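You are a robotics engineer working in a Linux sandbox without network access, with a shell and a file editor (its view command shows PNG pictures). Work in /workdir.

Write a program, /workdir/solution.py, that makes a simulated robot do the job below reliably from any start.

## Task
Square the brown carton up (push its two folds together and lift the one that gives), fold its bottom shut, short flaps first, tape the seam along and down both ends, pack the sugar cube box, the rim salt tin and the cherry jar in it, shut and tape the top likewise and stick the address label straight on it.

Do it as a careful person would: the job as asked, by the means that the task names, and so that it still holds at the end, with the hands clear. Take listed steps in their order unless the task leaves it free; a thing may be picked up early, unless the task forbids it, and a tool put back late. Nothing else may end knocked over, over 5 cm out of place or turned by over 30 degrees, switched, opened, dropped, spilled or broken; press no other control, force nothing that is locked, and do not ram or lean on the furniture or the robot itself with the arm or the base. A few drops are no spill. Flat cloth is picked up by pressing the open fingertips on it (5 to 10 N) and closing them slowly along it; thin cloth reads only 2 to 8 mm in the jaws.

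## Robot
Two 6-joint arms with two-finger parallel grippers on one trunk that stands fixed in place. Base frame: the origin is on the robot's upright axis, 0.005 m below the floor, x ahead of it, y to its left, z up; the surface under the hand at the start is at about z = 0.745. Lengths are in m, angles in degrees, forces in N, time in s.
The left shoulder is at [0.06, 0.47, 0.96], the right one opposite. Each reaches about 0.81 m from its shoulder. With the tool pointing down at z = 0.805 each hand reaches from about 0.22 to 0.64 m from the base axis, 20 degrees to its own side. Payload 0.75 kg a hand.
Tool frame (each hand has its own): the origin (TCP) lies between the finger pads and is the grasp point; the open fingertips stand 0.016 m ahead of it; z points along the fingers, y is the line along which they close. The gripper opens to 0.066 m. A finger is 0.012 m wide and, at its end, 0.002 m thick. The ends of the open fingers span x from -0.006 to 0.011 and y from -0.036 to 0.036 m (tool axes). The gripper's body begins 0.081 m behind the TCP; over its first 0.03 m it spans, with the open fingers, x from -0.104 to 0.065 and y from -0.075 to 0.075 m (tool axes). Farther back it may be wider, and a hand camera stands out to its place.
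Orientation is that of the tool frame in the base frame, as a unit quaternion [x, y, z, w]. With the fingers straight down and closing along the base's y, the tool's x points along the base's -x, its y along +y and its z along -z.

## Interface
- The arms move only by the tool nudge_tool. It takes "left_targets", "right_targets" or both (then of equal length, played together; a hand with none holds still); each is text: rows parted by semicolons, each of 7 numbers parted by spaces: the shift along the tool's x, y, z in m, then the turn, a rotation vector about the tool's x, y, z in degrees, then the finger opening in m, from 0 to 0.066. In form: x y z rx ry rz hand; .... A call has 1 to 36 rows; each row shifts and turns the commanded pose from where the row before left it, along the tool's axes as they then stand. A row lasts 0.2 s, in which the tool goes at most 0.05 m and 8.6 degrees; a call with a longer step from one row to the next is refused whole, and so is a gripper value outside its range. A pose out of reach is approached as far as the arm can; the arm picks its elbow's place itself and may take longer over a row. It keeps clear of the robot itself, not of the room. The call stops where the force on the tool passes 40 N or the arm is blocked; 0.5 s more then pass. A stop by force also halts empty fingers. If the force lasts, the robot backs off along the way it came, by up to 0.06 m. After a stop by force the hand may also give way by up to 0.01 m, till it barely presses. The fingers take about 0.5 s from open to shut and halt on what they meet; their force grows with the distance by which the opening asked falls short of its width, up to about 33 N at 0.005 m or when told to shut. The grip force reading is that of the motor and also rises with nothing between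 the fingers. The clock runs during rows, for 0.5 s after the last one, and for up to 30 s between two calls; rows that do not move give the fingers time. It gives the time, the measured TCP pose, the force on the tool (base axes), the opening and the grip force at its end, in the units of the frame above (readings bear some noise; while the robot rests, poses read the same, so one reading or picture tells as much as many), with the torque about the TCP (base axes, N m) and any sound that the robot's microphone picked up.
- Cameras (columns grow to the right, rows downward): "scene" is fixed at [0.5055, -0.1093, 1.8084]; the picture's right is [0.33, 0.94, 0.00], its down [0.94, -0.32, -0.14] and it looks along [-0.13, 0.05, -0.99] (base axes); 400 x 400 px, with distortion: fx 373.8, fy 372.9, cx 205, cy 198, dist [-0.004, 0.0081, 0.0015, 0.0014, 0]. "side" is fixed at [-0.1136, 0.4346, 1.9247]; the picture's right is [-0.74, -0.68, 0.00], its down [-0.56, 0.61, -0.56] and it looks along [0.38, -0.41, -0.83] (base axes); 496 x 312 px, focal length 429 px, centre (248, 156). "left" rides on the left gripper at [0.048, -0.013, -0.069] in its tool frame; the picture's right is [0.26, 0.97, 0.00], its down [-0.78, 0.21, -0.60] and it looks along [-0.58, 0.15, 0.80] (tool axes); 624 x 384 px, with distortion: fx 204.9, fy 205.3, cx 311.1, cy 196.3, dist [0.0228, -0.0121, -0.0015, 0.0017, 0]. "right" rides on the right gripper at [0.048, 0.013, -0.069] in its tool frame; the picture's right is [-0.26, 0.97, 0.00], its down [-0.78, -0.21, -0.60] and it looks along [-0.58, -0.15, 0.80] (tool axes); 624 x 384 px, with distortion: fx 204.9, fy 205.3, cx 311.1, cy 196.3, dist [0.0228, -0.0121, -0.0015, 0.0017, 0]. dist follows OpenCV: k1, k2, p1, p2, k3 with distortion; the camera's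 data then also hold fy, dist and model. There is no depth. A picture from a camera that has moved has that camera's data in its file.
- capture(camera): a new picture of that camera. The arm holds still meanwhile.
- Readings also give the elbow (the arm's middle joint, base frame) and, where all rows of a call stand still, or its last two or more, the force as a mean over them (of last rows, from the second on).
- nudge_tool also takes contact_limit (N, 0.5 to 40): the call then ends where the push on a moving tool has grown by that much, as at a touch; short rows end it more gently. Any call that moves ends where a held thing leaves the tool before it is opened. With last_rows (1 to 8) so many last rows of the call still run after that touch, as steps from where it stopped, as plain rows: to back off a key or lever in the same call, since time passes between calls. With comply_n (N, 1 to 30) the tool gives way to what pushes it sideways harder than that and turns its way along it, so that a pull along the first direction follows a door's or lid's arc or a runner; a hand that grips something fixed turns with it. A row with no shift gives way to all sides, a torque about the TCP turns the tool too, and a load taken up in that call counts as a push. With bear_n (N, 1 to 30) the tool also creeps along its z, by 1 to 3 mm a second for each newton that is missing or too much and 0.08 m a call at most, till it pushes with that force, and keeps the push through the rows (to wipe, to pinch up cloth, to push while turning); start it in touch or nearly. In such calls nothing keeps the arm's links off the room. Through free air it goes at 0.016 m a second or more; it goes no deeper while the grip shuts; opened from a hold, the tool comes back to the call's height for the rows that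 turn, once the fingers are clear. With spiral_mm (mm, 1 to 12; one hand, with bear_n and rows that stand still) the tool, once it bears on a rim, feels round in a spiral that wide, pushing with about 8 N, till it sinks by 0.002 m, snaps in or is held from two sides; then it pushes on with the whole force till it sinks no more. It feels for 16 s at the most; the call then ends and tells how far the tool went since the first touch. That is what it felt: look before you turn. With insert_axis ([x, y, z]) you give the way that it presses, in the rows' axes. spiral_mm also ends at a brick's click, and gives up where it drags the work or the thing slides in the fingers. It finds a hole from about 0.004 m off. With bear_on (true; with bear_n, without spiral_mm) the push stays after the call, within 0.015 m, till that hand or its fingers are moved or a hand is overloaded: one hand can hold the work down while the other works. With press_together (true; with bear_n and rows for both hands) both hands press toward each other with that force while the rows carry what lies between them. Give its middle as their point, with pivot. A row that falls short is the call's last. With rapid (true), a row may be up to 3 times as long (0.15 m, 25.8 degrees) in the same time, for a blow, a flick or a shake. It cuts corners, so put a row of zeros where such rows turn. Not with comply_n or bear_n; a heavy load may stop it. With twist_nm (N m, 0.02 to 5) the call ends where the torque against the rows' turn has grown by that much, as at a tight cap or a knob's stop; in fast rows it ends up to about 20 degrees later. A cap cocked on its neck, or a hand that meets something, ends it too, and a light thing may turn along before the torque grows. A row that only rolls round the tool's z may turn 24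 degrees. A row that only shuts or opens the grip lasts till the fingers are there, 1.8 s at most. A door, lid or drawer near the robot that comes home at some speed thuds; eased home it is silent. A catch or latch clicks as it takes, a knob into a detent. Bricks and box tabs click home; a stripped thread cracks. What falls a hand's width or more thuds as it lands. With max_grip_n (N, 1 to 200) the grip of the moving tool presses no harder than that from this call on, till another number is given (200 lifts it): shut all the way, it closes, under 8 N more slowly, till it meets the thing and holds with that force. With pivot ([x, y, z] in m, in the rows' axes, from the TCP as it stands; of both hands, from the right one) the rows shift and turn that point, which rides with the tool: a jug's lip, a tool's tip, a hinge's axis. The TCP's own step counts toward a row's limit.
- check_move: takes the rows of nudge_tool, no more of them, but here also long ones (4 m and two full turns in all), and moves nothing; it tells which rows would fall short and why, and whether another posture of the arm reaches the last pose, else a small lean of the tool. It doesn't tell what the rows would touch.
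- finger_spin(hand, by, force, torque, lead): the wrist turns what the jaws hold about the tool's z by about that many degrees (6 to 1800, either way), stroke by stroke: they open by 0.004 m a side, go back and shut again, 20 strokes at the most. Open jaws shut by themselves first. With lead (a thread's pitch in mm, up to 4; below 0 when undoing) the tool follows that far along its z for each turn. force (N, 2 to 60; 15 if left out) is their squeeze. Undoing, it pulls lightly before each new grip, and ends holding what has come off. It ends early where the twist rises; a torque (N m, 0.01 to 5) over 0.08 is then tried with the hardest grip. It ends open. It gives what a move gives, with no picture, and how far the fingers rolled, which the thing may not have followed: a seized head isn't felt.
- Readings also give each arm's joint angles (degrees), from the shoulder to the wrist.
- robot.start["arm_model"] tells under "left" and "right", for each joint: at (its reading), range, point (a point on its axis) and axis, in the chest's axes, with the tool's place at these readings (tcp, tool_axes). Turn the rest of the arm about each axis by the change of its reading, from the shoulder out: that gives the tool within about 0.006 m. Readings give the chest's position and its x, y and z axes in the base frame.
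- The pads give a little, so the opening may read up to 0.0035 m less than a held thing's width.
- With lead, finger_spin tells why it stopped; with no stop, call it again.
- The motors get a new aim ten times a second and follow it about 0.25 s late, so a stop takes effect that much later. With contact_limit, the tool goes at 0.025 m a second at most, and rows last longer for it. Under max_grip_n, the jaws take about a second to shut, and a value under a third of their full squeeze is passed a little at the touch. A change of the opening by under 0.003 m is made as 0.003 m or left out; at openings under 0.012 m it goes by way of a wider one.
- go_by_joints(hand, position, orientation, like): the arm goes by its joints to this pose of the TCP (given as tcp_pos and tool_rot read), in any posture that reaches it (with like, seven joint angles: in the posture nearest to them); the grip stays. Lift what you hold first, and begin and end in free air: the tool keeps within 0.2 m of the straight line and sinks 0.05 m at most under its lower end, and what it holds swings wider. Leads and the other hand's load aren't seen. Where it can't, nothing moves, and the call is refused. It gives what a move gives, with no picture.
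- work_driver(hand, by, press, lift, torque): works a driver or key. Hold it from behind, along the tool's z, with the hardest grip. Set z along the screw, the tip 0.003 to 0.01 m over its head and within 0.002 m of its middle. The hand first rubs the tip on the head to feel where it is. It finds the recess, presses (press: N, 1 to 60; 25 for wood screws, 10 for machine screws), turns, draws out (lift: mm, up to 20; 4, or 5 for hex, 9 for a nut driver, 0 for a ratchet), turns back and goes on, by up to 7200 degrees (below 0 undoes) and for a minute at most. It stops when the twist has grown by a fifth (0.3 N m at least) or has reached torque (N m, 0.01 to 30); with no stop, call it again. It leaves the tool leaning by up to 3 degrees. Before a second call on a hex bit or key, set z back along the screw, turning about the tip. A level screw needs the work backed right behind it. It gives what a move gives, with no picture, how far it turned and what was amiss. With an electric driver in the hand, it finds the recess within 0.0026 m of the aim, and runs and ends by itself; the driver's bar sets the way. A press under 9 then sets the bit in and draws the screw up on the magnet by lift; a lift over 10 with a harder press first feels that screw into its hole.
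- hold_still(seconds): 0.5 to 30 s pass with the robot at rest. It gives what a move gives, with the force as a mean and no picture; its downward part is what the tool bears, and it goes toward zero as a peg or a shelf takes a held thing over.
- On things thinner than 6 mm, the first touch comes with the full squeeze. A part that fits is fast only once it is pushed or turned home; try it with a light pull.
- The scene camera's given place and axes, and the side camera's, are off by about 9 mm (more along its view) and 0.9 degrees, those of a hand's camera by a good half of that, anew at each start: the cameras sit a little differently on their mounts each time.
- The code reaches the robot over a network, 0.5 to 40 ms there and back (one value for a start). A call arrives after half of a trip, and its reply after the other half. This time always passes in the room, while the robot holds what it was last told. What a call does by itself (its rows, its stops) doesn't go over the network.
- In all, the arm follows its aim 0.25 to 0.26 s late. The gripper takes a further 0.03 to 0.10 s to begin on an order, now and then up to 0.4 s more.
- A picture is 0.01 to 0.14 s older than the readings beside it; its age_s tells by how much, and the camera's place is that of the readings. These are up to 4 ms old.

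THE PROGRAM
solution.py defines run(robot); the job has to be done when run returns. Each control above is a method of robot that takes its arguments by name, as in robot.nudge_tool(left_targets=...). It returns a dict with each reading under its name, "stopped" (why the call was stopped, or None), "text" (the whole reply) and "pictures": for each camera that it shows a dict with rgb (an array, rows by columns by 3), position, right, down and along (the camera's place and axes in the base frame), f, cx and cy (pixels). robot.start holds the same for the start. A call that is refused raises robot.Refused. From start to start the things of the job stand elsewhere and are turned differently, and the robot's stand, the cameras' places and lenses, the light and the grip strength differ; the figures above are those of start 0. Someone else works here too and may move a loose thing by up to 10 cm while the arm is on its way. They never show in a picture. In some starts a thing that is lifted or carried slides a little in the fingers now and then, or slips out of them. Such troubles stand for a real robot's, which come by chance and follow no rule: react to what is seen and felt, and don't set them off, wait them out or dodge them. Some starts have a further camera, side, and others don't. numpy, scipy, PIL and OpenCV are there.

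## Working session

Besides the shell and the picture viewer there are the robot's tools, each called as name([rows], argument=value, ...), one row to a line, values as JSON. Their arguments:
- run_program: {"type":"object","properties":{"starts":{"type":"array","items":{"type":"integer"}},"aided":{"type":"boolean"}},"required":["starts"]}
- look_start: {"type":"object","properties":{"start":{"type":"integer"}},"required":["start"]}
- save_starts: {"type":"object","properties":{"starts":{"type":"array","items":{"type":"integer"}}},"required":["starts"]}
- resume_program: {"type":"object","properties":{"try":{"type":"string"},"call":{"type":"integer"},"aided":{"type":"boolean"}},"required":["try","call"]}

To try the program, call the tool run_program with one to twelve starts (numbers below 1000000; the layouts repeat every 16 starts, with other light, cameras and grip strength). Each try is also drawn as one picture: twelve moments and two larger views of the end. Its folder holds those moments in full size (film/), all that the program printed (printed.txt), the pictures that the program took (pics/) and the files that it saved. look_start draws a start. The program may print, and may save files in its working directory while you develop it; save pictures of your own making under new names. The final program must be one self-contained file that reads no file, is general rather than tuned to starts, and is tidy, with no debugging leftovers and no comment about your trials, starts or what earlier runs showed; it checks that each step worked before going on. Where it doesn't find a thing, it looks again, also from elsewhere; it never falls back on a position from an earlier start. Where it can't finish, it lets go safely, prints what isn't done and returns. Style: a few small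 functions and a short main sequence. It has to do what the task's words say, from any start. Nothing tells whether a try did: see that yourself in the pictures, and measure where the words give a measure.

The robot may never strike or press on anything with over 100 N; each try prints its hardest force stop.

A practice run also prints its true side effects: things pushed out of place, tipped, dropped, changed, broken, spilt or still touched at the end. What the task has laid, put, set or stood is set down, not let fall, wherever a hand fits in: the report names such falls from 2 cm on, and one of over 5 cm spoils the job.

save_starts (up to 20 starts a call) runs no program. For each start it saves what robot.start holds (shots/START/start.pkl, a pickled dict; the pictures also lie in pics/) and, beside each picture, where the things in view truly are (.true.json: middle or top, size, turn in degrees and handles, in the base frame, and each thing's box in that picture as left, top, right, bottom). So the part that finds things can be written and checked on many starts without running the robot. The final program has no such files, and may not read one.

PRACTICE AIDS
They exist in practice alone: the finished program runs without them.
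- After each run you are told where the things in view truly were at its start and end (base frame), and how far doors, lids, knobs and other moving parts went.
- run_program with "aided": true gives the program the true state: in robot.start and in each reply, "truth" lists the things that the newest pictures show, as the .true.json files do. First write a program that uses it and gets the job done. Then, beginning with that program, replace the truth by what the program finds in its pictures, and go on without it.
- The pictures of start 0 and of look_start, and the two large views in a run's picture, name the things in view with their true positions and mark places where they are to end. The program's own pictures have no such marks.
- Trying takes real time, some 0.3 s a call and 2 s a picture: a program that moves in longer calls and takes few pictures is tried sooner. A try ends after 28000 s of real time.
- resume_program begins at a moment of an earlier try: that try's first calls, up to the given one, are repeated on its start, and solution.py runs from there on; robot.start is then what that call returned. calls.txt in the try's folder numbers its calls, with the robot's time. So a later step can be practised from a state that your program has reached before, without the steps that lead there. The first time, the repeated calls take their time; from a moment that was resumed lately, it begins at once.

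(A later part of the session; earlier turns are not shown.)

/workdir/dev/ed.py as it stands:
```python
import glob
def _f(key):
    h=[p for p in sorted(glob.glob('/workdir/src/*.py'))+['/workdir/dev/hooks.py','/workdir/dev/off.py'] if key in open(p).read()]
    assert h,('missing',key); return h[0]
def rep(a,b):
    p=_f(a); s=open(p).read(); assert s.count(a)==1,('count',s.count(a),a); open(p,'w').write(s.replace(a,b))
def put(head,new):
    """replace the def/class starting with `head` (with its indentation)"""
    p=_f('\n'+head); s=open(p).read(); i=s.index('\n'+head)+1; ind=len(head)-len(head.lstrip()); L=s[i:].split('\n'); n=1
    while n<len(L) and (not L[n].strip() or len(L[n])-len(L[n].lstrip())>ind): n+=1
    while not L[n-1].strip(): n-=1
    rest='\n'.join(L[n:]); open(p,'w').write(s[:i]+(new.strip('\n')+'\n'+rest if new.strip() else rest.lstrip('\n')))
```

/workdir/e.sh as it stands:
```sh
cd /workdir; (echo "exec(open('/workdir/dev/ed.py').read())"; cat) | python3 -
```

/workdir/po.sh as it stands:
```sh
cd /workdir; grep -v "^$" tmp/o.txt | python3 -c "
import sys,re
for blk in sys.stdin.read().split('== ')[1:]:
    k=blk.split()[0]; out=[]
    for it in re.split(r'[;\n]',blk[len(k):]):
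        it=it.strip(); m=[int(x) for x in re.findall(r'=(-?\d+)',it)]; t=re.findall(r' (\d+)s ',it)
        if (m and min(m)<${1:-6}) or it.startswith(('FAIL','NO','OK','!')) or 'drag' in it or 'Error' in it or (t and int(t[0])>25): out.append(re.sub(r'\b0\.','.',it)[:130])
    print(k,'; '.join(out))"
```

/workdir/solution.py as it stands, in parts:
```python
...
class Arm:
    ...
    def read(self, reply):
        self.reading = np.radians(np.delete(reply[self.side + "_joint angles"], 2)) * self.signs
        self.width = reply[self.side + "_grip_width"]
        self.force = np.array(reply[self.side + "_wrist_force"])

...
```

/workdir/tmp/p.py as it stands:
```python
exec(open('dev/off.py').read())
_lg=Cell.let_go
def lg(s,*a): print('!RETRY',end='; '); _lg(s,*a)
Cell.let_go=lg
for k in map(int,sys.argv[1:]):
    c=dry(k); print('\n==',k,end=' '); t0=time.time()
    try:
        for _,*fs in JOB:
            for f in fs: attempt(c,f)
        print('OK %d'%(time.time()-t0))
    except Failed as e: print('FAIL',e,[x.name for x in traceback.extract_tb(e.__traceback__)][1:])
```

```bash
cd /workdir && sh e.sh <<'E'
rep('for z in (0.03, 0.046)) > 0.1\n','for z in (0.03, 0.046)) > 0.16\n')
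rep('"""Rolls tape up the far end wall, along the seam and down the near one, and cuts it. The left hand holds the carton."""','"""Rolls tape onto the far end wall, along the seam and down the near one, and cuts it. The left hand holds the carton."""')
E
awk 'length>124{print FILENAME": "FNR": "length}' src/*.py; cat src/28_cell.py src/30_plan.py src/60_pack.py
```

```text
src/50_tape.py: 104: 126


class Cell(Rig):
    """The robot with its cameras and what it knows of its table."""

    def __init__(self, robot):
        super().__init__(robot)
        self.cameras = {arm: Camera(arm.side if arm else "scene", robot.start, arm) for arm in (*self.arms, None)}
        self.things = known_things()
        self.carton = self.things.pop("flat")
        self.table = self.gun_home = self.views = None
        self.daring = 0.0

    def besides(self, *things):
        return [thing for thing in (self.carton, *self.things.values()) if thing not in things]

    def leave(self, room):
        """Tells a rehearsal of a margin."""

    def fill(self, points, radii=0.0):
        """Tells a rehearsal that something will pass through these points."""

    def avoid(self, arm, thing):
        """Tells a rehearsal that a hand should now be clear of a thing which it touches at other times."""

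    def stand(self, points):
        """Tells a rehearsal that these points need the table under them."""

    def holds(self, arm, low, high, name):
        require(low < arm.width < high, "the hand does not hold the " + name)

    def put_back(self, arm):
        """Sets a hand's load down where it was taken."""
        path = arm.climb(arm.taken, arm.fk(arm.taken)[2, 3] + 0.105)
        if apart(arm.aim, arm.fk(arm.taken))[0] > 0.12:
            self.descend({arm: path[-1]})
        self.swing({arm: arm.taken}, 0.6)
        arm.load = NO_LOAD
        self.jaws(arm, min(arm.width + 0.024, OPEN))
        self.play({arm: path})

    def let_go(self, *arms):
        """Frees hands after a step that went wrong, as far as they can move."""
        for arm in arms:
            arm.push = np.zeros(3)
            with contextlib.suppress(Failed):
                if arm.load is not NO_LOAD and not arm.lost_load:
                    self.put_back(arm)
                arm.load = NO_LOAD
                self.jaws(arm, min(arm.width + 0.02, OPEN))
                self.move({arm: [shift(z=0.01) @ arm.aim @ shift(z=-0.03)]})
            with contextlib.suppress(Failed):
                self.park(arm)

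    def feel(self, steps, count, give, free=np.inf):
        """Moves hands on by small steps until they lag by `give` more than in free air. Gives their lag in free air."""
        def lag():
            return sum(arm.lag @ unit(step) for arm, step in steps.items())

        for _ in range(count):
            if lag() > free + give:
                return free
            self.move({arm: [shift(*step) @ arm.aim] for arm, step in steps.items()})
            free = min(free, lag())
        raise Failed("the fingers met nothing")

    def touch_table(self, arm):
        """Corrects an arm's height by touching the table."""
        lever = np.linalg.norm((arm.aim[:3, 3] - arm.shoulder)[:2])
        self.feel({arm: -0.004 * lever * Z}, 20, 0.001 + 0.015 * lever ** 2)
        corners = apply(arm.pose, grid((-0.006, 0.006), (-arm.grip / 2, arm.grip / 2), [0.016]))
        error = corners[:, 2].min() - self.carton.pose[2, 3]
        require(error < 0.006, "the fingers do not get down to the table")
        arm.shoulder, arm.sent, arm.goal = arm.shoulder - error * Z, shift(z=-error) @ arm.sent, arm.reading

    def look(self, *arms):
        self.wait()
        return [self.cameras[arm].look(self.robot) for arm in arms]

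    def watch(self, arms, point, distance, swerve=0):
        """Turns empty hands toward a point from some distance."""
        self.rise(*arms)
        for arm in arms:
            arm.grip = OPEN
        self.enter({arm: [viewpoint(arm, point, distance, swerve)] for arm in arms})

    def find(self, thing, views, near, reach, arms):
        """Finds a thing in several views, and looks again from elsewhere while they do not show it."""
        swerves = [-25, 25, 0]
        while not (len(views) > 1 and thing.spot(views, near, reach)):
            require(swerves, "the %s is not to be seen" % thing.name)
            self.watch(arms, near, 0.36, swerves.pop())
            views += self.look(*arms, None)

    def confirm(self, arm, thing):
        """Takes a last look at a thing under the hand. Fails, after finding it anew, if it has been moved."""
        before, views = thing.pose, self.look(arm)
        seen = thing.spot(views, before[:3, 3], 0.06, yaw_of(before))
        if not seen or np.any(np.greater(apart(before, thing.pose), (0.018, 16))):
            self.find(thing, views, before[:3, 3], 0.2, [arm])
            raise Failed("the %s has been moved" % thing.name)

    def locate(self, *shapes, arms=None):
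        """Finds the carton near where it should be, in the first of these shapes unless another fits clearly better."""
        arms, views = arms or self.arms, []
        for swerve in (0, 25, -25):
            self.watch(arms, apply(shapes[0].pose, 0.06 * Z), 0.37, swerve)
            views += self.look(*arms, None)
            fits = [fit_carton(views, shape) for shape in shapes]
            best = np.argmax([hits * (0.87 if i else 1) for i, (*_, hits) in enumerate(fits)])
            if fits[best][2] > 25 * len(views):
                self.carton, self.views = shapes[best], views
                self.carton.pose, self.carton.skew, _ = fits[best]
                return self.carton
        raise Failed("the carton is not to be seen")

    def shows(self, marks):
        """Whether the carton had these marks on it when it was last located."""
        (x, y, z), steps = self.carton.frame[:3, 3], span(0.008, 0.004)
        return search(self.views, marks, z, x + steps, y + steps, [yaw_of(self.carton.pose)])[1] > 0.4


def viewpoint(arm, point, distance, swerve):
    """A pose within easy reach in which the hand points at a point."""
    bearing = np.degrees(np.arctan2(*(point - arm.shoulder)[1::-1])) + swerve
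    for dip in (62, 52, 72, 44, 82, 36, 92):
        pose = tool(point, bearing, dip) @ shift(0.12 * distance, 0, -distance)
        if any(arm.leeway([q]) > 0.01 and (arm.chain(q)[1][3] - arm.shoulder) @ heading(bearing) > 0.1
               for q in arm.postures(pose)):
            break
    return pose


def fit_carton(views, carton):
    """The carton's pose and skew in degrees as the views show it, and how many points of its outline agree."""
    poses = around(carton.pose, span(0.12, 0.015), span(0.12, 0.015), span(28, 7))
    corners, scores = np.array([apply(pose, carton.corners) for pose in poses]), np.zeros(len(poses))
    for view in views:
        mixes, _, normals = outline(view, corners[0])
        pixels = view.project(mixes @ corners)
        distances = np.linalg.norm(mixes @ corners[0] - view.pose[:3, 3], axis=1)
        for gap in (0.008, 0.02):
            step = normals * gap * view.camera.focal / distances[:, None]
            inner, outer = (sample(view.figure, pixels + side * step) for side in (-1, 1))
            scores += np.nansum(inner - outer, 1) + np.nansum(np.minimum(inner - 0.7, 0), 1)
    rough = poses[np.argmax(scores)]

    def body(numbers):
        x, y, yaw, skew = numbers
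        return apply(rough @ place(x, y, 0, yaw), carton.corners + np.radians(skew) * carton.shear)

    (x, y, yaw, skew), hits = fit_edges(views, body, np.array([0.02, 0.02, 8, 5]), (14, 8, 5, 4))
    return rough @ place(x, y, 0, yaw), skew, hits


def find_table(views, things):
    """An outline around the things that keeps well inside the table, which is paler than card and than the floor."""
    middles = np.array([thing.pose[:3, 3] for thing in things])
    xs, ys = (np.arange(row.min() - reach, row.max() + reach, 0.01) for row, reach in zip(middles.T, (0.25, 0.14)))
    spots = grid(xs, ys, middles[:1, 2]).reshape(len(xs), len(ys), 3)
    tones = np.array([sample(view.tone, view.project(spots)) - view.camera.card for view in views])
    brown, pale = tones @ WARM > -0.2, (tones @ WARM < -0.2) & (tones @ BRIGHT > 0)
    inside = cv2.erode((pale.sum(0) > 2 * brown.sum(0) + 1).astype(np.uint8), np.ones((5, 5))) > 0
    return cv2.convexHull(np.r_[spots[inside], middles][:, :2].astype(np.float32))


def survey(cell):
    """Looks over the whole table, calibrates the robot and finds everything."""
    for arm in cell.arms:
        cell.resync(arm)
    cell.rise(*cell.arms)
    views = []
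    for i, pair in enumerate(SURVEY):
        cell.swing({arm: arm.postures(tool(view[:3], *view[3:]))[0] for arm, view in zip(cell.arms, pair)})
        views += cell.look(*cell.arms, *[None] * (i % 6 == 1))
    flat = cell.carton
    cell.find(flat, views, np.array([0.38, -0.16, 0.74]), 0.24, cell.arms)
    flat.pose = calibrate(views, flat.pose)
    for name, thing in cell.things.items():
        x, y = {"gun": (0.45, -0.58), "leaflet": (0.7, -0.25)}.get(name, (0.45, 0.18))
        cell.find(thing, views, np.array([x, y, flat.pose[2, 3]]), 0.32, [cell.left if y > 0 else cell.right])
    cell.table, cell.gun_home = find_table(views, cell.besides()), cell.things["gun"].pose


# ---------------------------------------------------------------- planning

AMPLE = 0.015
ROBOT_BASE = [(-0.3, -0.8, 0.78), (0.186, 0.8, 0.846)]


class Rehearsal(Rig):
    """Goes through motions in thought and keeps the least room that they leave. Fails where that gets too small."""

    def __init__(self, cell, things, least):
        self.arms = self.left, self.right = [copy.copy(arm) for arm in cell.arms]
        self.cell, self.things, self.least, self.room = cell, things, least, AMPLE
        solids = [(np.eye(4), np.array(ROBOT_BASE))] + [(thing.pose, box) for thing in things for box in thing.boxes]
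        self.frames = np.array([inverse(pose @ shift(*box.mean(0))) for pose, box in solids])
        self.halves = np.array([np.diff(box, axis=0) / 2 for _, box in solids])

    def leave(self, room):
        self.room = min(self.room, room + self.cell.daring)
        require(self.room > self.least, "there is no room")

    def also(self, motion, options, things=None):
        """Counts the room that a separate motion has at best."""
        self.leave(rehearse(self.cell, motion, options, self.things if things is None else things, self.least)[1])

    def fill(self, points, radii=0.0):
        out = np.abs(points @ self.frames[:, :3, :3].transpose(0, 2, 1) + self.frames[:, None, :3, 3]) - self.halves
        self.leave(np.min(np.linalg.norm(np.maximum(out, 0), axis=2) + np.minimum(out.max(2), 0) - radii))

    def avoid(self, arm, thing):
        other, balls = Rehearsal(self.cell, [thing], self.least), arm.balls(arm.q)
        other.fill(balls[:, :3], balls[:, 3])
        self.leave(other.room)

    def stand(self, points):
        self.leave(min(cv2.pointPolygonTest(self.cell.table, (x, y), True) for x, y, _ in points) - 0.005)

    def look(self, *arms):
        return []

    def confirm(self, arm, thing):
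        pass

    def holds(self, arm, low, high, name):
        pass

    def feel(self, steps, count, give, free=None):
        self.move({arm: [shift(*count / 3 * step) @ arm.aim] for arm, step in steps.items()})

    def touch_table(self, arm):
        self.stand([arm.aim[:3, 3]])
        self.move({arm: [shift(z=-0.012) @ arm.aim]})

    def trace(self, routes, step, degrees):
        paths = super().trace(routes, 0.03, 12)
        self.leave(min(arm.leeway([arm.q, *path]) for arm, path in paths.items()))
        return paths

    def play(self, paths, **options):
        for arm, path in paths.items():
            balls = np.vstack([arm.balls(q) for q in path])
            self.fill(balls[:, :3], balls[:, 3])
            self.jump(arm, path[-1])
        left, right = (arm.balls(arm.q) for arm in self.arms)
        self.leave(0.005 + np.min(np.linalg.norm(left[:, None, :3] - right[:, :3], axis=2) - left[:, 3:] - right[:, 3]))

    def jump(self, arm, q):
        arm.goal = arm.reading = q - arm.offset
        return True

    def swing(self, goals, degrees=None):
        super().swing(goals, 15)


def rehearse(cell, motion, options, things, least=-0.004):
    """The best option for a motion among some things, and the room it leaves. The less room, the more are tried."""
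    best = None
    for i, option in enumerate(options):
        rehearsal = Rehearsal(cell, things, least)
        with contextlib.suppress(Failed):
            motion(rehearsal, *option)
            best, least = (option, rehearsal.room), rehearsal.room + 0.001
        if best and least >= 0.8 * AMPLE * 0.99 ** i:
            break
    if not best:
        raise Cramped("there is no room to " + motion.__name__.replace("_", " "))
    return best


def possible(cell, motion, options, things, least):
    try:
        return rehearse(cell, motion, options, things, least)[0]
    except Failed:
        return None


def choose(cell, motion, options, things, least=-0.004):
    return rehearse(cell, motion, options, things, least)[0]


def perform(cell, motion, options, things, least=-0.004):
    option = choose(cell, motion, options, things, least)
    motion(cell, *option)
    return option


# ---------------------------------------------------------------- the goods

SLOTS = {"sugar": (0.001, [(0, 76), (180, 76)]),
         "tin": (-0.081, [(0, 115), (180, 53)]),
         "jar": (0.082, [(180, 115), (0, 53)])}


def grasp_of(good, yaw, dip):
    return tips(0.017 * heading(yaw, dip) * (1, 1, 0) + (good.boxes[0, 1, 2] / 2 - 0.007) * Z, yaw, dip)


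def bearings(good):
    """The directions from which a good fits between the fingers."""
    return range(0, 360, 30 if good.round else 180)


def reach_good(rig, arm, good, yaw, dip, hold, route, opening=OPEN):
    """Looks at a good from close by, in a posture that suits a route, and goes on to a hold on it."""
    arm.grip = OPEN
    rig.park(rig.arms[arm is rig.left])
    above = tips(0.12 * Z - 0.04 * heading(yaw), yaw, np.clip(dip, 56, 90))
    rig.enter({arm: [good.pose @ above, good.pose @ hold, *route]})
    rig.confirm(arm, good)
    arm.grip = opening
    rig.move({arm: [good.pose @ hold @ shift(z=-0.055), good.pose @ hold]})


def drag_good(rig, good, end, side, yaw, dip):
    """Slides a good over the table under the fingertips. A tall one might tip, so for that it is the last resort."""
    arm, (reach, _, height) = rig.arms[side], good.boxes[0, 1]
    poses, hold = [between(good.pose, end, share) for share in (0.25, 0.5, 0.75, 1)], tips(height * Z, yaw, dip)
    rig.leave(reach - height / 2)
    rig.fill(np.vstack([apply(pose, good.points) for pose in poses]))
    route = [pose @ hold for pose in poses]
    reach_good(rig, arm, good, yaw, dip, hold, route, 2 * reach - 0.03)
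    rig.bear(arm, 6)
    rig.move({arm: route}, step=0.007, degrees=3)
    rig.bear(arm, 0)
    rig.move({arm: [shift(z=0.07) @ arm.aim]}, step=0.015)


def move_good(rig, good, end, side, yaw, dip, height=0.085):
    """Picks a good up, carries it at some height and sets it down."""
    arm, grasp, (length, width, _) = rig.arms[side], grasp_of(good, yaw, dip), 2 * good.boxes[0, 1]
    rig.stand([end[:3, 3]])

    def route():
        inward = 0.2 * (height - 0.085) * unit((arm.shoulder - good.pose[:3, 3]) * (1, 1, 0))
        poses = shift(z=0.085) @ good.pose, shift(*inward + height * Z) @ good.pose, shift(z=height) @ end, end
        return [pose @ grasp for pose in poses]

    reach_good(rig, arm, good, yaw, dip, grasp, route())
    rig.settle(arm)
    rig.jaws(arm, width - 0.014, 14)
    arm.cargo, arm.taken = good, arm.q
    centres = grid(np.array([0, -0.5, 0.5]) * (length - width), [0], [0.025])
    arm.load = 0.1, np.c_[apply(inverse(grasp), centres), [0.02] * 3]
    for pose in route():
        rig.holds(arm, width - 0.008, width + 0.006, good.name)
        rig.move({arm: [pose]}, step=0.012, degrees=4)
    arm.load = NO_LOAD
    rig.jaws(arm, width + 0.01)
    rig.move({arm: [shift(z=height) @ arm.aim]}, step=0.015)


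def remove(rig, motion, *option):
    motion(rig, *option)


def removals(thing, end):
    """The motions, each with its option, that might take a loose thing to another place on the table."""
    if thing.name == "tape gun":
        return [(shove_gun, thing, end, dip, roll) for dip, roll in SHOVES]
    turns, end = (0, -40, 40) if thing.round else (0, 180), alike(end, thing.pose)
    lifts = [(move_good, thing, end @ turn(Z, by), side, yaw, dip)
             for dip, yaw, side, by in itertools.product((90, 75, 62, 50), bearings(thing), (0, 1), turns)]
    return lifts + [(drag_good, thing, end, side, yaw + 90, dip)
                    for dip, yaw, side in itertools.product((90, 83, 70, 55), bearings(thing), (0, 1))]


def move_away(cell, thing, near, check, least=-0.004):
    """Moves a loose thing to the place nearest to a pose at which it passes a rehearsed check.

    A good is kept within the left hand's reach if that can be done."""
    def move_it_away(rig, end):
        if thing.name != "tape gun":
            rig.leave(max(0.67 - np.hypot(*(end[:2, 3] - cell.left.shoulder[:2])), least + 0.001))
        rig.fill(apply(end, thing.points))
        rig.stand([end[:3, 3]])
        check(rig, thing.at(end))
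        rig.also(remove, removals(thing, end))

    ends = around(near, span(0.21, 0.03), span(0.12, 0.03), [0] if thing.round else span(30 + 30 * thing.tipped, 30))
    end, = choose(cell, move_it_away, zip(ends), cell.besides(thing), least)
    _, _, turned, *_ = perform(cell, remove, removals(thing, end), cell.besides(thing), least)
    thing.pose = end if thing.round else turned
    for arm in cell.arms:
        if not arm.push.any():
            cell.park(arm)


def free(cell, thing, motion, options):
    """Slides a loose thing to where a motion can take it, unless it can as it lies."""
    if not possible(cell, motion, options(thing), cell.besides(thing), 0.003):
        move_away(cell, thing, thing.pose, lambda rig, moved: rig.also(motion, options(moved)))


def make_room(cell, motion, options):
    """Chooses an option for a motion of the carton. If all are cramped, loose things are moved out of the way."""
    options, loose = list(options), [cell.things[name] for name in ("gun", *SLOTS) if name in cell.things]
    option = possible(cell, motion, options, cell.besides(cell.carton), 0.003)
    while not option:
        option = choose(cell, motion, options, cell.besides(cell.carton, *loose))
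        least = min(0.005, rehearse(cell, motion, [option], [])[1] - 0.002)
        try:
            for thing in loose:
                if not possible(cell, motion, [option], [thing], least):
                    move_away(cell, thing, thing.pose,
                              lambda rig, moved: rehearse(cell, motion, [option], [moved.grown()], least))
        except Cramped:
            loose.remove(thing)
            option = None
    return option


def put_right(cell, thing, motion, options, arms):
    """Brings a thing that has tipped over back the right way up."""
    while before := thing.tipped:
        free(cell, thing, motion, options)
        perform(cell, motion, options(thing), cell.besides(thing))
        cell.find(thing, [], thing.pose[:3, 3], 0.15, arms)
        require(thing.tipped < before, "the %s has tipped over" % thing.name)


def raisings(jar):
    """The options of move_good that set a fallen jar upright."""
    return [(jar, jar.pose @ place(0, 0, 0.031, by) @ turn(Y, -90) @ shift(z=-0.025), side, yaw, dip)
            for by, side, (yaw, dip) in itertools.product((0, 40, -40, 80, -80), (0, 1), ((180, 38), (0, 130)))]


def pack(cell, name, least):
    """Puts a good in its place on the carton's floor."""
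    carton, good, (x, leanings) = cell.carton, cell.things[name], SLOTS[name]
    walls = Thing("walls", None, [np.sort(np.array(box) * (side, side, 1), 0) for side in (-1, 1) for box in (
        [(0.122, -WIDE, 0), (LONG, WIDE, 0.196)], [(-LONG, 0.087, 0), (LONG, WIDE, 0.2)])], None).at(carton.pose)
    things = [*cell.besides(good, carton), walls]

    def ways(good):
        return [(good, carton.pose @ place(x, 0, 0.009, facing - yaw), side, yaw, dip, 0.23)
                for (facing, dip), side, yaw in itertools.product(leanings, (1, 0), bearings(good))]

    put_right(cell, good, move_good, raisings, cell.arms)
    if not possible(cell, move_good, ways(good), things, least):
        handy = place(0.3, 0.03, good.pose[2, 3], 0 if good.round else 90)
        move_away(cell, good, handy, lambda rig, moved: rig.also(move_good, ways(moved), things), least)
    perform(cell, move_good, ways(good), things)
    del cell.things[name]
    cell.locate(carton)


def pack_one(cell):
    """Packs the next good that can be got at. If none can, the carton is slid aside, and then the good itself."""
    def lifts(good):
        return itertools.product([good], [good.pose], (0, 1), bearings(good), (90, 75, 62))

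    def stand_aside(rig, carton):
        require(carton.pose[1, 3] < -0.235, "the carton is near the goods")

    def outside(good):
        return np.any(np.abs((inverse(cell.carton.pose) @ good.pose)[:2, 3]) > (LONG, WIDE))

    names = [name for name in SLOTS if name in cell.things and outside(cell.things[name])]
    for (stage, least), name in itertools.product(enumerate((0.004, 0.004, 0.001, -0.004)), names):
        with contextlib.suppress(Cramped):
            if stage == 1:
                bring_carton(cell, ACROSS, stand_aside)
            if stage > 1:
                free(cell, cell.things[name], move_good, lifts)
            return pack(cell, name, least)
    for name in names:
        cell.find(cell.things[name], [], cell.things[name].pose[:3, 3], 0.15, [cell.left])
    if names:
        raise Cramped("there is no room to take a good")
```

```bash
cd /workdir && sh e.sh <<'E'
rep('"""Rolls tape onto the far end wall, along the seam and down the near one, and cuts it. The left hand holds the carton."""','"""Rolls tape over the far end, along the seam and down the near end, and cuts it. The left hand holds the carton."""')
E
awk 'length>124{print FILENAME": "FNR": "length}' src/*.py; while pgrep -f tmp/p.py >/dev/null; do sleep 5; done; sh po.sh -1
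```

```text
0 remove 0s [drag_good box(.505 -.037 -11) (.505 -.007 -11) 1 90 70]; NO move_it_away [(.300 .030 90)] move_good=-6 remove=-2; NO move_it_away [(.300 .030 90)] move_good=-6 remove=-2; NO move_it_away [(.300 .030 90)] move_good=-6 remove=-2; NO move_it_away [(.300 .030 90)] remove=1; remove 0s [drag_good box(.505 -.007 -11) (.475 -.007 -11) 1 90 70] carton/r15=1; remove 0s [drag_good box(.475 -.007 -11) (.300 .030 -90) 0 270 70]; OK 70
1 remove 0s [drag_good box(.223 .058 -87) (.300 .030 -90) 0 270 83]; OK 44
2 OK 16
3 OK 43
4 NO move_it_away [(.300 .030 90)] move_good=-13 remove=-3 tin/box=0; OK 36
5 OK 17
6 OK 50
7 NO move_it_away [(.300 .030 90)] table=-21 move_good=-15; NO move_it_away [(.300 .030 90)] table=-21 move_good=-15; NO move_it_away [(.300 .030 90)] table=-21 move_good=-15; OK 26
8 remove 0s [drag_good box(.275 .048 111) (.270 .090 90) 0 90 90]; OK 34
9 OK 29
10 NO move_it_away [(.300 .030 90)] move_good=-3 tin/box=0 remove=0; remove 0s [drag_good box(.253 .182 -98) (.300 .060 -90) 0 90 90] base/r15=9; OK 87
11 OK 25
12 OK 17
13 NO move_it_away [(.300 .030 90)] move_good=-31 remove=-14 carton/box=-8; remove 2s [drag_good tin(.392 .049 4) (.390 .120 0) 0 210 70] carton/r15=5 joint=9; NO move_it_away [(.300 .030 90)] move_good=-31 remove=-14 carton/box=-8; NO move_it_away [(.300 .030 90)] move_good=-31 carton/box=-8 remove=-4; OK 59
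14 ?stand_it_up 78s no; remove 0s [drag_good box(.240 .155 -91) (.270 .120 -90) 0 90 90] base/r15=9; OK 124
15 NO move_it_away [(.300 .030 90)] move_good=-14 remove=-2; NO move_it_away [(.300 .030 90)] move_good=-14 remove=-2; OK 50
23 OK 43
25 OK 30
31 ?stand_it_up 78s no; NO move_it_away [(.300 .030 90)] table=-28 move_good=-15 remove=-14; NO move_it_away [(.300 .030 90)] table=-28 move_good=-15 remove=-14; NO move_it_away [(.300 .030 90)] table=-28 move_good=-15 remove=7; OK 103
33 OK 22
41 !ARMS ('run_tape', 134) 6; !ARMS ('run_tape', 135) 9; OK 29
58 OK 47
```

```bash
cd /workdir && cat src/*.py > solution.py && rm -rf tmp/src_c22 && cp -r src tmp/src_c22 && python3 -c "import ast;ast.parse(open('solution.py').read())" && wc solution.py && grep -n "open(\|pickle\|truth" solution.py; df -h /workdir | tail -1
```

```text
 1974 11563 93091 solution.py
/dev/vda        252G   14G   68G  17% /
```

run_program(starts=[322,323,324,325,326,327,328,329,330,331,332,333])

```text
start 322: the program ran to its end; ended at 1420 s after 709 calls; force stops 0; side effects: none; picture: runs/158_start322/film.png
truly, at the start (base frame, m): sugar cube box middle [0.475, 0.249, 0.756], turned -107.0 degrees; brown carton inside top [0.304, -0.161, 0.827], turned -89.0 degrees; rim salt tin middle [0.427, 0.069, 0.756], turned 107.0 degrees; cherry jar middle [0.583, 0.189, 0.769], turned 15.0 degrees; address label middle [0.606, 0.046, 0.814], turned -130.0 degrees; brown carton left wall middle [0.352, -0.125, 0.748], turned to 2.0 degrees (shut 90.0, open 0.0); brown carton left top flap middle [0.447, -0.123, 0.748], turned to 0.0 degrees (shut 90.0, open 0.0); brown carton front top flap middle [0.452, -0.158, 0.741], turned to 0.0 degrees (shut 90.0, open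 0.0); brown carton left bottom flap middle [0.258, -0.127, 0.748], turned to 0.0 degrees (shut 90.0, open 0.0); brown carton front bottom flap middle [0.254, -0.163, 0.741], turned to 0.0 degrees (shut 90.0, open 0.0); brown carton back wall middle [0.357, -0.33, 0.751], turned to 178.0 degrees (shut 90.0, open 0.0); brown carton back top flap middle [0.456, -0.328, 0.751], turned to 0.0 degrees (shut 90.0, open 0.0); brown carton back bottom flap middle [0.259, -0.333, 0.751], turned to 0.0 degrees (shut 90.0, open 0.0); brown carton right wall middle [0.358, -0.365, 0.744], turned to 2.0 degrees (shut 90.0, open 0.0); brown carton right bottom flap middle [0.263, -0.368, 0.744], turned to -0.0 degrees (shut 90.0, open 0.0); label feeder middle [0.626, 0.03, 0.776], turned -130.0 degrees
truly, at the end (base frame, m): brown carton middle [0.455, -0.154, 0.796], turned -54.0 degrees; sugar cube box middle [0.391, -0.205, 0.763], turned 126.0 degrees; brown carton inside top [0.385, -0.205, 0.747], turned -54.0 degrees; rim salt tin middle [0.34, -0.132, 0.763], turned -159.0 degrees; cherry jar middle [0.435, -0.271, 0.776], turned -30.0 degrees; address label middle [0.409, -0.169, 0.854], turned -143.0 degrees; brown carton right top flap middle [0.431, -0.266, 0.848], turned to 89.9 degrees (shut 90.0, open 0.0); brown carton back top flap middle [0.347, -0.227, 0.852], turned to 90.1 degrees (shut 90.0, open 0.0); brown carton right wall middle [0.456, -0.302, 0.796], turned to 91.7 degrees (shut 90.0, open 0.0); brown carton back wall middle [0.312, -0.253, 0.796], turned to 88.3 degrees (shut 90.0, open 0.0); brown carton front top flap middle [0.42, -0.18, 0.852], turned to 90.1 degrees (shut 90.0, open 0.0)
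truly, parts that move: brown carton left wall turns from 90 (shut) to 0 (open) degrees: 2 at the start, 2 to 135 on the way, 91.7 at the end; brown carton left top flap turns from 90 (shut) to 0 (open) degrees: 0 at the start, 0 to 103.1 on the way, 89.9 at the end; brown carton front top flap turns from 90 (shut) to 0 (open) degrees: 0 at the start, -0.3 to 90.3 on the way, 90.1 at the end; brown carton left bottom flap turns from 90 (shut) to 0 (open) degrees: 0 at the start, 0 to 106.7 on the way, 89.7 at the end; brown carton front bottom flap turns from 90 (shut) to 0 (open) degrees: 0 at the start, 0 to 90.3 on the way, 90 at the end; brown carton back wall turns from 90 (shut) to 0 (open) degrees: 178 at the start, 45 to 178 on the way, 88.3 at the end; brown carton back top flap turns from 90 (shut) to 0 (open) degrees: 0 at the start, 0 to 90.3 on the way, 90.1 at the end; brown carton back bottom flap turns from 90 (shut) to 0 (open) degrees: 0 at the start, 0 to 90.3 on the way, 90 at the end

start 323: the program ran to its end; ended at 1616 s after 792 calls; force stops 0; side effects: none; picture: runs/158_start323/film.png
truly, at the start (base frame, m): brown carton middle [0.374, -0.162, 0.733], turned -68.0 degrees; sugar cube box middle [0.329, 0.062, 0.748], turned 62.0 degrees; brown carton inside top [0.328, -0.18, 0.819], turned -68.0 degrees; rim salt tin middle [0.456, 0.11, 0.748], turned 39.0 degrees; cherry jar middle [0.566, 0.241, 0.761], turned 96.0 degrees; address label middle [0.573, 0.068, 0.806], turned -73.0 degrees; brown carton left wall middle [0.361, -0.129, 0.739], turned to 2.0 degrees (shut 90.0, open 0.0); brown carton left bottom flap middle [0.273, -0.165, 0.739], turned to 0.0 degrees (shut 90.0, open 0.0); brown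 carton front bottom flap middle [0.282, -0.199, 0.733], turned to 0.0 degrees (shut 90.0, open 0.0); brown carton left top flap middle [0.449, -0.094, 0.739], turned to 0.0 degrees (shut 90.0, open 0.0); brown carton front top flap middle [0.466, -0.125, 0.733], turned to 0.0 degrees (shut 90.0, open 0.0); brown carton back wall middle [0.437, -0.32, 0.742], turned to 178.0 degrees (shut 90.0, open 0.0); brown carton back bottom flap middle [0.345, -0.356, 0.742], turned to 0.0 degrees (shut 90.0, open 0.0); brown carton back top flap middle [0.529, -0.283, 0.742], turned to 0.0 degrees (shut 90.0, open 0.0); label feeder middle [0.597, 0.076, 0.768], turned -73.0 degrees
truly, at the end (base frame, m): brown carton middle [0.458, -0.151, 0.788], turned -53.0 degrees; sugar cube box middle [0.391, -0.205, 0.755], turned -54.0 degrees; brown carton inside top [0.389, -0.204, 0.739], turned -53.0 degrees; rim salt tin middle [0.341, -0.134, 0.755], turned 16.0 degrees; cherry jar middle [0.437, -0.271, 0.768], turned -58.0 degrees; address label middle [0.411, -0.166, 0.846], turned -143.0 degrees; brown carton right top flap middle [0.436, -0.263, 0.84], turned to 89.9 degrees (shut 90.0, open 0.0); brown carton back top flap middle [0.351, -0.225, 0.844], turned to 90.1 degrees (shut 90.0, open 0.0); red tape gun middle [0.482, -0.555, 0.76], turned -13.0 degrees; brown carton front top flap middle [0.424, -0.177, 0.844], turned to 90.1 degrees (shut 90.0, open 0.0)
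truly, parts that move: brown carton left wall turns from 90 (shut) to 0 (open) degrees: 2 at the start, 2 to 135 on the way, 91.9 at the end; brown carton left bottom flap turns from 90 (shut) to 0 (open) degrees: 0 at the start, 0 to 107.5 on the way, 89.7 at the end; brown carton front bottom flap turns from 90 (shut) to 0 (open) degrees: 0 at the start, -0.1 to 90.3 on the way, 90 at the end; brown carton left top flap turns from 90 (shut) to 0 (open) degrees: 0 at the start, 0 to 101.9 on the way, 89.9 at the end; brown carton front top flap turns from 90 (shut) to 0 (open) degrees: 0 at the start, -0.3 to 90.3 on the way, 90.1 at the end; brown carton back wall turns from 90 (shut) to 0 (open) degrees: 178 at the start, 45 to 178 on the way, 88.1 at the end; brown carton back bottom flap turns from 90 (shut) to 0 (open) degrees: 0 at the start, -0.3 to 90.3 on the way, 90 at the end; brown carton back top flap turns from 90 (shut) to 0 (open) degrees: 0 at the start, 0 to 90.3 on the way, 90.1 at the end

start 324: the program ran to its end; ended at 1582 s after 821 calls; force stops 6, the hardest at 42 N; side effects: none; picture: runs/158_start324/film.png
truly, at the start (base frame, m): brown carton middle [0.401, -0.137, 0.734], turned -88.0 degrees; sugar cube box middle [0.337, 0.19, 0.749], turned 133.0 degrees; brown carton inside top [0.352, -0.138, 0.821], turned -88.0 degrees; rim salt tin middle [0.296, 0.061, 0.749], turned 123.0 degrees; cherry jar middle [0.429, 0.044, 0.762], turned 159.0 degrees; address label middle [0.541, 0.134, 0.807], turned -113.0 degrees; brown carton left wall middle [0.4, -0.102, 0.741], turned to 2.0 degrees (shut 90.0, open 0.0); brown carton front bottom flap middle [0.303, -0.14, 0.734], turned to 0.0 degrees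 (shut 90.0, open 0.0); brown carton left bottom flap middle [0.305, -0.105, 0.741], turned to 0.0 degrees (shut 90.0, open 0.0); brown carton back wall middle [0.406, -0.307, 0.744], turned to 178.0 degrees (shut 90.0, open 0.0); brown carton back bottom flap middle [0.308, -0.31, 0.744], turned to 0.0 degrees (shut 90.0, open 0.0); brown carton front top flap middle [0.5, -0.134, 0.734], turned to 0.0 degrees (shut 90.0, open 0.0); brown carton left top flap middle [0.495, -0.099, 0.741], turned to 0.0 degrees (shut 90.0, open 0.0); brown carton back top flap middle [0.505, -0.304, 0.744], turned to 0.0 degrees (shut 90.0, open 0.0); label feeder middle [0.565, 0.124, 0.77], turned -113.0 degrees; leaflet middle [0.762, -0.294, 0.865], turned -93.0 degrees
truly, at the end (base frame, m): brown carton middle [0.463, -0.151, 0.79], turned -55.0 degrees; sugar cube box middle [0.394, -0.202, 0.756], turned -56.0 degrees; brown carton inside top [0.391, -0.2, 0.74], turned -55.0 degrees; rim salt tin middle [0.346, -0.133, 0.756], turned 98.0 degrees; cherry jar middle [0.44, -0.269, 0.769], turned 104.0 degrees; address label middle [0.418, -0.162, 0.847], turned -145.0 degrees; brown carton right top flap middle [0.436, -0.262, 0.841], turned to 89.9 degrees (shut 90.0, open 0.0); brown carton back top flap middle [0.353, -0.221, 0.845], turned to 90.1 degrees (shut 90.0, open 0.0); brown carton right wall middle [0.46, -0.298, 0.79], turned to 91.5 degrees (shut 90.0, open 0.0); red tape gun middle [0.475, -0.56, 0.761], turned 12.0 degrees; brown carton front top flap middle [0.427, -0.175, 0.845], turned to 90.1 degrees (shut 90.0, open 0.0)
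truly, parts that move: brown carton left wall turns from 90 (shut) to 0 (open) degrees: 2 at the start, 2 to 135 on the way, 91.5 at the end; brown carton front bottom flap turns from 90 (shut) to 0 (open) degrees: 0 at the start, -0.4 to 90.3 on the way, 90 at the end; brown carton left bottom flap turns from 90 (shut) to 0 (open) degrees: 0 at the start, 0 to 109.1 on the way, 89.7 at the end; brown carton back wall turns from 90 (shut) to 0 (open) degrees: 178 at the start, 45 to 178 on the way, 88.5 at the end; brown carton back bottom flap turns from 90 (shut) to 0 (open) degrees: 0 at the start, -0.7 to 90.3 on the way, 90 at the end; brown carton front top flap turns from 90 (shut) to 0 (open) degrees: 0 at the start, -1.4 to 90.3 on the way, 90.1 at the end; brown carton left top flap turns from 90 (shut) to 0 (open) degrees: 0 at the start, 0 to 110.5 on the way, 89.9 at the end; brown carton back top flap turns from 90 (shut) to 0 (open) degrees: 0 at the start, -0.1 to 90.3 on the way, 90.1 at the end

start 325: the program ran to its end; ended at 1405 s after 703 calls; force stops 0; side effects: none; picture: runs/158_start325/film.png
truly, at the start (base frame, m): brown carton middle [0.467, -0.123, 0.743], turned -89.0 degrees; sugar cube box middle [0.27, 0.085, 0.758], turned -69.0 degrees; brown carton inside top [0.417, -0.125, 0.83], turned -89.0 degrees; rim salt tin middle [0.418, 0.281, 0.758], turned 88.0 degrees; cherry jar middle [0.318, 0.27, 0.771], turned -63.0 degrees; address label middle [0.547, 0.171, 0.816], turned -69.0 degrees; brown carton left bottom flap middle [0.371, -0.091, 0.75], turned to 0.0 degrees (shut 90.0, open 0.0); brown carton front bottom flap middle [0.368, -0.126, 0.743], turned to 0.0 degrees (shut 90.0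, open 0.0); brown carton left wall middle [0.466, -0.088, 0.75], turned to 2.0 degrees (shut 90.0, open 0.0); brown carton left top flap middle [0.561, -0.086, 0.75], turned to 0.0 degrees (shut 90.0, open 0.0); brown carton back bottom flap middle [0.372, -0.296, 0.753], turned to 0.0 degrees (shut 90.0, open 0.0); brown carton front top flap middle [0.565, -0.121, 0.743], turned to 0.0 degrees (shut 90.0, open 0.0); brown carton back wall middle [0.471, -0.293, 0.753], turned to 178.0 degrees (shut 90.0, open 0.0); label feeder middle [0.572, 0.18, 0.779], turned -69.0 degrees; brown carton back top flap middle [0.569, -0.291, 0.753], turned to 0.0 degrees (shut 90.0, open 0.0); leaflet middle [0.747, -0.155, 0.874], turned -86.0 degrees
truly, at the end (base frame, m): brown carton middle [0.46, -0.15, 0.799], turned -53.0 degrees; sugar cube box middle [0.388, -0.193, 0.765], turned -54.0 degrees; brown carton inside top [0.39, -0.202, 0.749], turned -53.0 degrees; rim salt tin middle [0.34, -0.128, 0.766], turned -114.0 degrees; cherry jar middle [0.434, -0.26, 0.778], turned -44.0 degrees; address label middle [0.414, -0.167, 0.856], turned -144.0 degrees; brown carton right top flap middle [0.436, -0.262, 0.851], turned to 89.8 degrees (shut 90.0, open 0.0); brown carton back top flap middle [0.351, -0.223, 0.854], turned to 90.1 degrees (shut 90.0, open 0.0); brown carton right wall middle [0.461, -0.298, 0.799], turned to 91.8 degrees (shut 90.0, open 0.0); brown carton front top flap middle [0.425, -0.176, 0.854], turned to 90.1 degrees (shut 90.0, open 0.0); brown carton back wall middle [0.317, -0.249, 0.799], turned to 88.2 degrees (shut 90.0, open 0.0)
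truly, parts that move: brown carton left bottom flap turns from 90 (shut) to 0 (open) degrees: 0 at the start, 0 to 108.9 on the way, 89.7 at the end; brown carton front bottom flap turns from 90 (shut) to 0 (open) degrees: 0 at the start, 0 to 90.3 on the way, 90 at the end; brown carton left wall turns from 90 (shut) to 0 (open) degrees: 2 at the start, 2 to 135 on the way, 91.8 at the end; brown carton left top flap turns from 90 (shut) to 0 (open) degrees: 0 at the start, 0 to 103.1 on the way, 89.8 at the end; brown carton back bottom flap turns from 90 (shut) to 0 (open) degrees: 0 at the start, 0 to 90.3 on the way, 90 at the end; brown carton front top flap turns from 90 (shut) to 0 (open) degrees: 0 at the start, -0.6 to 90.3 on the way, 90.1 at the end; brown carton back wall turns from 90 (shut) to 0 (open) degrees: 178 at the start, 45 to 178 on the way, 88.2 at the end; brown carton back top flap turns from 90 (shut) to 0 (open) degrees: 0 at the start, -0.4 to 90.3 on the way, 90.1 at the end

start 326: the program ran to its end; ended at 1516 s after 773 calls; force stops 0; side effects: none; picture: runs/158_start326/film.png
truly, at the start (base frame, m): brown carton middle [0.332, -0.089, 0.741], turned -99.0 degrees; sugar cube box middle [0.272, 0.153, 0.756], turned -134.0 degrees; brown carton inside top [0.283, -0.082, 0.828], turned -99.0 degrees; rim salt tin middle [0.368, 0.335, 0.756], turned 2.0 degrees; cherry jar middle [0.362, 0.087, 0.769], turned 25.0 degrees; address label middle [0.496, 0.126, 0.814], turned -114.0 degrees; brown carton front top flap middle [0.43, -0.105, 0.741], turned to 0.0 degrees (shut 90.0, open 0.0); brown carton left top flap middle [0.431, -0.069, 0.748], turned to 0.0 degrees (shut 90.0, open 0.0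); brown carton left wall middle [0.338, -0.055, 0.748], turned to 2.0 degrees (shut 90.0, open 0.0); brown carton back top flap middle [0.404, -0.272, 0.751], turned to 0.0 degrees (shut 90.0, open 0.0); brown carton back wall middle [0.306, -0.257, 0.751], turned to 178.0 degrees (shut 90.0, open 0.0); leaflet middle [0.622, -0.214, 0.872], turned -96.0 degrees; brown carton front bottom flap middle [0.235, -0.074, 0.741], turned to 0.0 degrees (shut 90.0, open 0.0); brown carton left bottom flap middle [0.244, -0.04, 0.748], turned to 0.0 degrees (shut 90.0, open 0.0); brown carton back bottom flap middle [0.208, -0.242, 0.751], turned to 0.0 degrees (shut 90.0, open 0.0); label feeder middle [0.519, 0.116, 0.777], turned -114.0 degrees
truly, at the end (base frame, m): brown carton middle [0.462, -0.187, 0.796], turned -59.0 degrees; sugar cube box middle [0.388, -0.23, 0.763], turned -59.0 degrees; brown carton inside top [0.387, -0.232, 0.747], turned -59.0 degrees; rim salt tin middle [0.351, -0.162, 0.763], turned -58.0 degrees; cherry jar middle [0.435, -0.306, 0.776], turned -94.0 degrees; address label middle [0.412, -0.201, 0.854], turned -149.0 degrees; brown carton right top flap middle [0.427, -0.296, 0.848], turned to 90.0 degrees (shut 90.0, open 0.0); brown carton back top flap middle [0.347, -0.25, 0.852], turned to 90.1 degrees (shut 90.0, open 0.0); red tape gun middle [0.309, -0.587, 0.768], turned 19.0 degrees; brown carton back wall middle [0.31, -0.272, 0.796], turned to 88.3 degrees (shut 90.0, open 0.0); brown carton right wall middle [0.448, -0.334, 0.796], turned to 91.7 degrees (shut 90.0, open 0.0); brown carton front top flap middle [0.425, -0.209, 0.852], turned to 90.3 degrees (shut 90.0, open 0.0); brown carton left top flap middle [0.344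, -0.163, 0.848], turned to 90.0 degrees (shut 90.0, open 0.0)
truly, parts that move: brown carton front top flap turns from 90 (shut) to 0 (open) degrees: 0 at the start, 0 to 90.3 on the way, 90.3 at the end; brown carton left top flap turns from 90 (shut) to 0 (open) degrees: 0 at the start, 0 to 111.1 on the way, 90 at the end; brown carton left wall turns from 90 (shut) to 0 (open) degrees: 2 at the start, 2 to 135 on the way, 91.7 at the end; brown carton back top flap turns from 90 (shut) to 0 (open) degrees: 0 at the start, -0.4 to 90.3 on the way, 90.1 at the end; brown carton back wall turns from 90 (shut) to 0 (open) degrees: 178 at the start, 45 to 178 on the way, 88.3 at the end; brown carton front bottom flap turns from 90 (shut) to 0 (open) degrees: 0 at the start, -0.1 to 90.3 on the way, 90 at the end; brown carton left bottom flap turns from 90 (shut) to 0 (open) degrees: 0 at the start, 0 to 111 on the way, 89.7 at the end; brown carton back bottom flap turns from 90 (shut) to 0 (open) degrees: 0 at the start, -0.1 to 90.3 on the way, 90 at the end

start 327: the program ran to its end; ended at 1830 s after 911 calls; force stops 0; side effects: none; picture: runs/158_start327/film.png
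truly, at the start (base frame, m): brown carton middle [0.26, -0.151, 0.742], turned -95.0 degrees; sugar cube box middle [0.336, 0.034, 0.757], turned 32.0 degrees; brown carton inside top [0.211, -0.146, 0.829], turned -95.0 degrees; rim salt tin middle [0.329, 0.149, 0.757], turned 20.0 degrees; cherry jar middle [0.441, -0.05, 0.77], turned -137.0 degrees; address label middle [0.537, 0.08, 0.816], turned -132.0 degrees; brown carton back top flap middle [0.343, -0.329, 0.752], turned to 0.0 degrees (shut 90.0, open 0.0); brown carton front top flap middle [0.359, -0.16, 0.742], turned to 0.0 degrees (shut 90.0, open 0.0); brown carton left top flap middle [0.358, -0.125, 0.749], turned to 0.0 degrees (shut 90.0, open 0.0); brown carton back wall middle [0.244, -0.32, 0.752], turned to 178.0 degrees (shut 90.0, open 0.0); brown carton left wall middle [0.264, -0.116, 0.749], turned to 2.0 degrees (shut 90.0, open 0.0); leaflet middle [0.642, -0.434, 0.873], turned -106.0 degrees; brown carton left bottom flap middle [0.169, -0.107, 0.749], turned to 0.0 degrees (shut 90.0, open 0.0); brown carton back bottom flap middle [0.146, -0.311, 0.752], turned to 0.0 degrees (shut 90.0, open 0.0); label feeder middle [0.556, 0.062, 0.778], turned -132.0 degrees
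truly, at the end (base frame, m): brown carton middle [0.467, -0.149, 0.798], turned -51.0 degrees; sugar cube box middle [0.407, -0.204, 0.764], turned -52.0 degrees; brown carton inside top [0.4, -0.203, 0.748], turned -51.0 degrees; rim salt tin middle [0.353, -0.135, 0.765], turned 84.0 degrees; cherry jar middle [0.453, -0.267, 0.778], turned -156.0 degrees; address label middle [0.424, -0.165, 0.855], turned -140.0 degrees; brown carton right top flap middle [0.448, -0.261, 0.85], turned to 89.9 degrees (shut 90.0, open 0.0); brown carton back top flap middle [0.362, -0.226, 0.853], turned to 90.1 degrees (shut 90.0, open 0.0); brown carton back wall middle [0.328, -0.253, 0.798], turned to 88.3 degrees (shut 90.0, open 0.0); brown carton right wall middle [0.474, -0.296, 0.798], turned to 91.7 degrees (shut 90.0, open 0.0); brown carton front top flap middle [0.434, -0.176, 0.853], turned to 90.1 degrees (shut 90.0, open 0.0)
truly, parts that move: brown carton back top flap turns from 90 (shut) to 0 (open) degrees: 0 at the start, 0 to 90.3 on the way, 90.1 at the end; brown carton front top flap turns from 90 (shut) to 0 (open) degrees: 0 at the start, -0.3 to 90.3 on the way, 90.1 at the end; brown carton left top flap turns from 90 (shut) to 0 (open) degrees: 0 at the start, 0 to 102.2 on the way, 89.9 at the end; brown carton back wall turns from 90 (shut) to 0 (open) degrees: 178 at the start, 45 to 178 on the way, 88.3 at the end; brown carton left wall turns from 90 (shut) to 0 (open) degrees: 2 at the start, 2 to 135 on the way, 91.7 at the end; brown carton left bottom flap turns from 90 (shut) to 0 (open) degrees: 0 at the start, 0 to 107.9 on the way, 89.7 at the end; brown carton back bottom flap turns from 90 (shut) to 0 (open) degrees: 0 at the start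, 0 to 90.3 on the way, 90 at the end; brown carton front bottom flap turns from 90 (shut) to 0 (open) degrees: 0 at the start, -0.4 to 90.3 on the way, 90 at the end

start 328: the program ran to its end; ended at 1417 s after 723 calls; force stops 0; side effects: none; picture: runs/158_start328/film.png
truly, at the start (base frame, m): brown carton middle [0.444, -0.218, 0.734], turned -76.0 degrees; sugar cube box middle [0.275, 0.048, 0.749], turned 111.0 degrees; brown carton inside top [0.396, -0.23, 0.821], turned -76.0 degrees; rim salt tin middle [0.368, 0.016, 0.749], turned 179.0 degrees; cherry jar middle [0.333, 0.169, 0.762], turned -142.0 degrees; address label middle [0.481, 0.074, 0.808], turned -76.0 degrees; brown carton back wall middle [0.485, -0.383, 0.744], turned to 178.0 degrees (shut 90.0, open 0.0); brown carton back bottom flap middle [0.389, -0.407, 0.744], turned to 0.0 degrees (shut 90.0, open 0.0); brown carton back top flap middle [0.581, -0.359, 0.744], turned to 0.0 degrees (shut 90.0, open 0.0); brown carton left wall middle [0.436, -0.184, 0.741], turned to 2.0 degrees (shut 90.0, open 0.0); brown carton right bottom flap middle [0.401, -0.44, 0.737], turned to -0.0 degrees (shut 90.0, open 0.0); brown carton front bottom flap middle [0.348, -0.242, 0.734], turned to 0.0 degrees (shut 90.0, open 0.0); brown carton front top flap middle [0.54, -0.195, 0.734], turned to 0.0 degrees (shut 90.0, open 0.0); brown carton left bottom flap middle [0.344, -0.207, 0.741], turned to 0.0 degrees (shut 90.0, open 0.0); brown carton left top flap middle [0.528, -0.161, 0.741], turned to 0.0 degrees (shut 90.0, open 0.0); label feeder middle [0.506, 0.08, 0.77], turned -76.0 degrees
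truly, at the end (base frame, m): brown carton middle [0.462, -0.147, 0.79], turned -52.0 degrees; sugar cube box middle [0.397, -0.203, 0.756], turned -53.0 degrees; brown carton inside top [0.393, -0.2, 0.74], turned -52.0 degrees; rim salt tin middle [0.346, -0.129, 0.757], turned -25.0 degrees; cherry jar middle [0.446, -0.266, 0.77], turned 107.0 degrees; address label middle [0.417, -0.166, 0.847], turned -141.0 degrees; brown carton back top flap middle [0.356, -0.223, 0.845], turned to 90.1 degrees (shut 90.0, open 0.0); brown carton front top flap middle [0.428, -0.174, 0.845], turned to 90.1 degrees (shut 90.0, open 0.0); brown carton back wall middle [0.321, -0.25, 0.79], turned to 88.4 degrees (shut 90.0, open 0.0)
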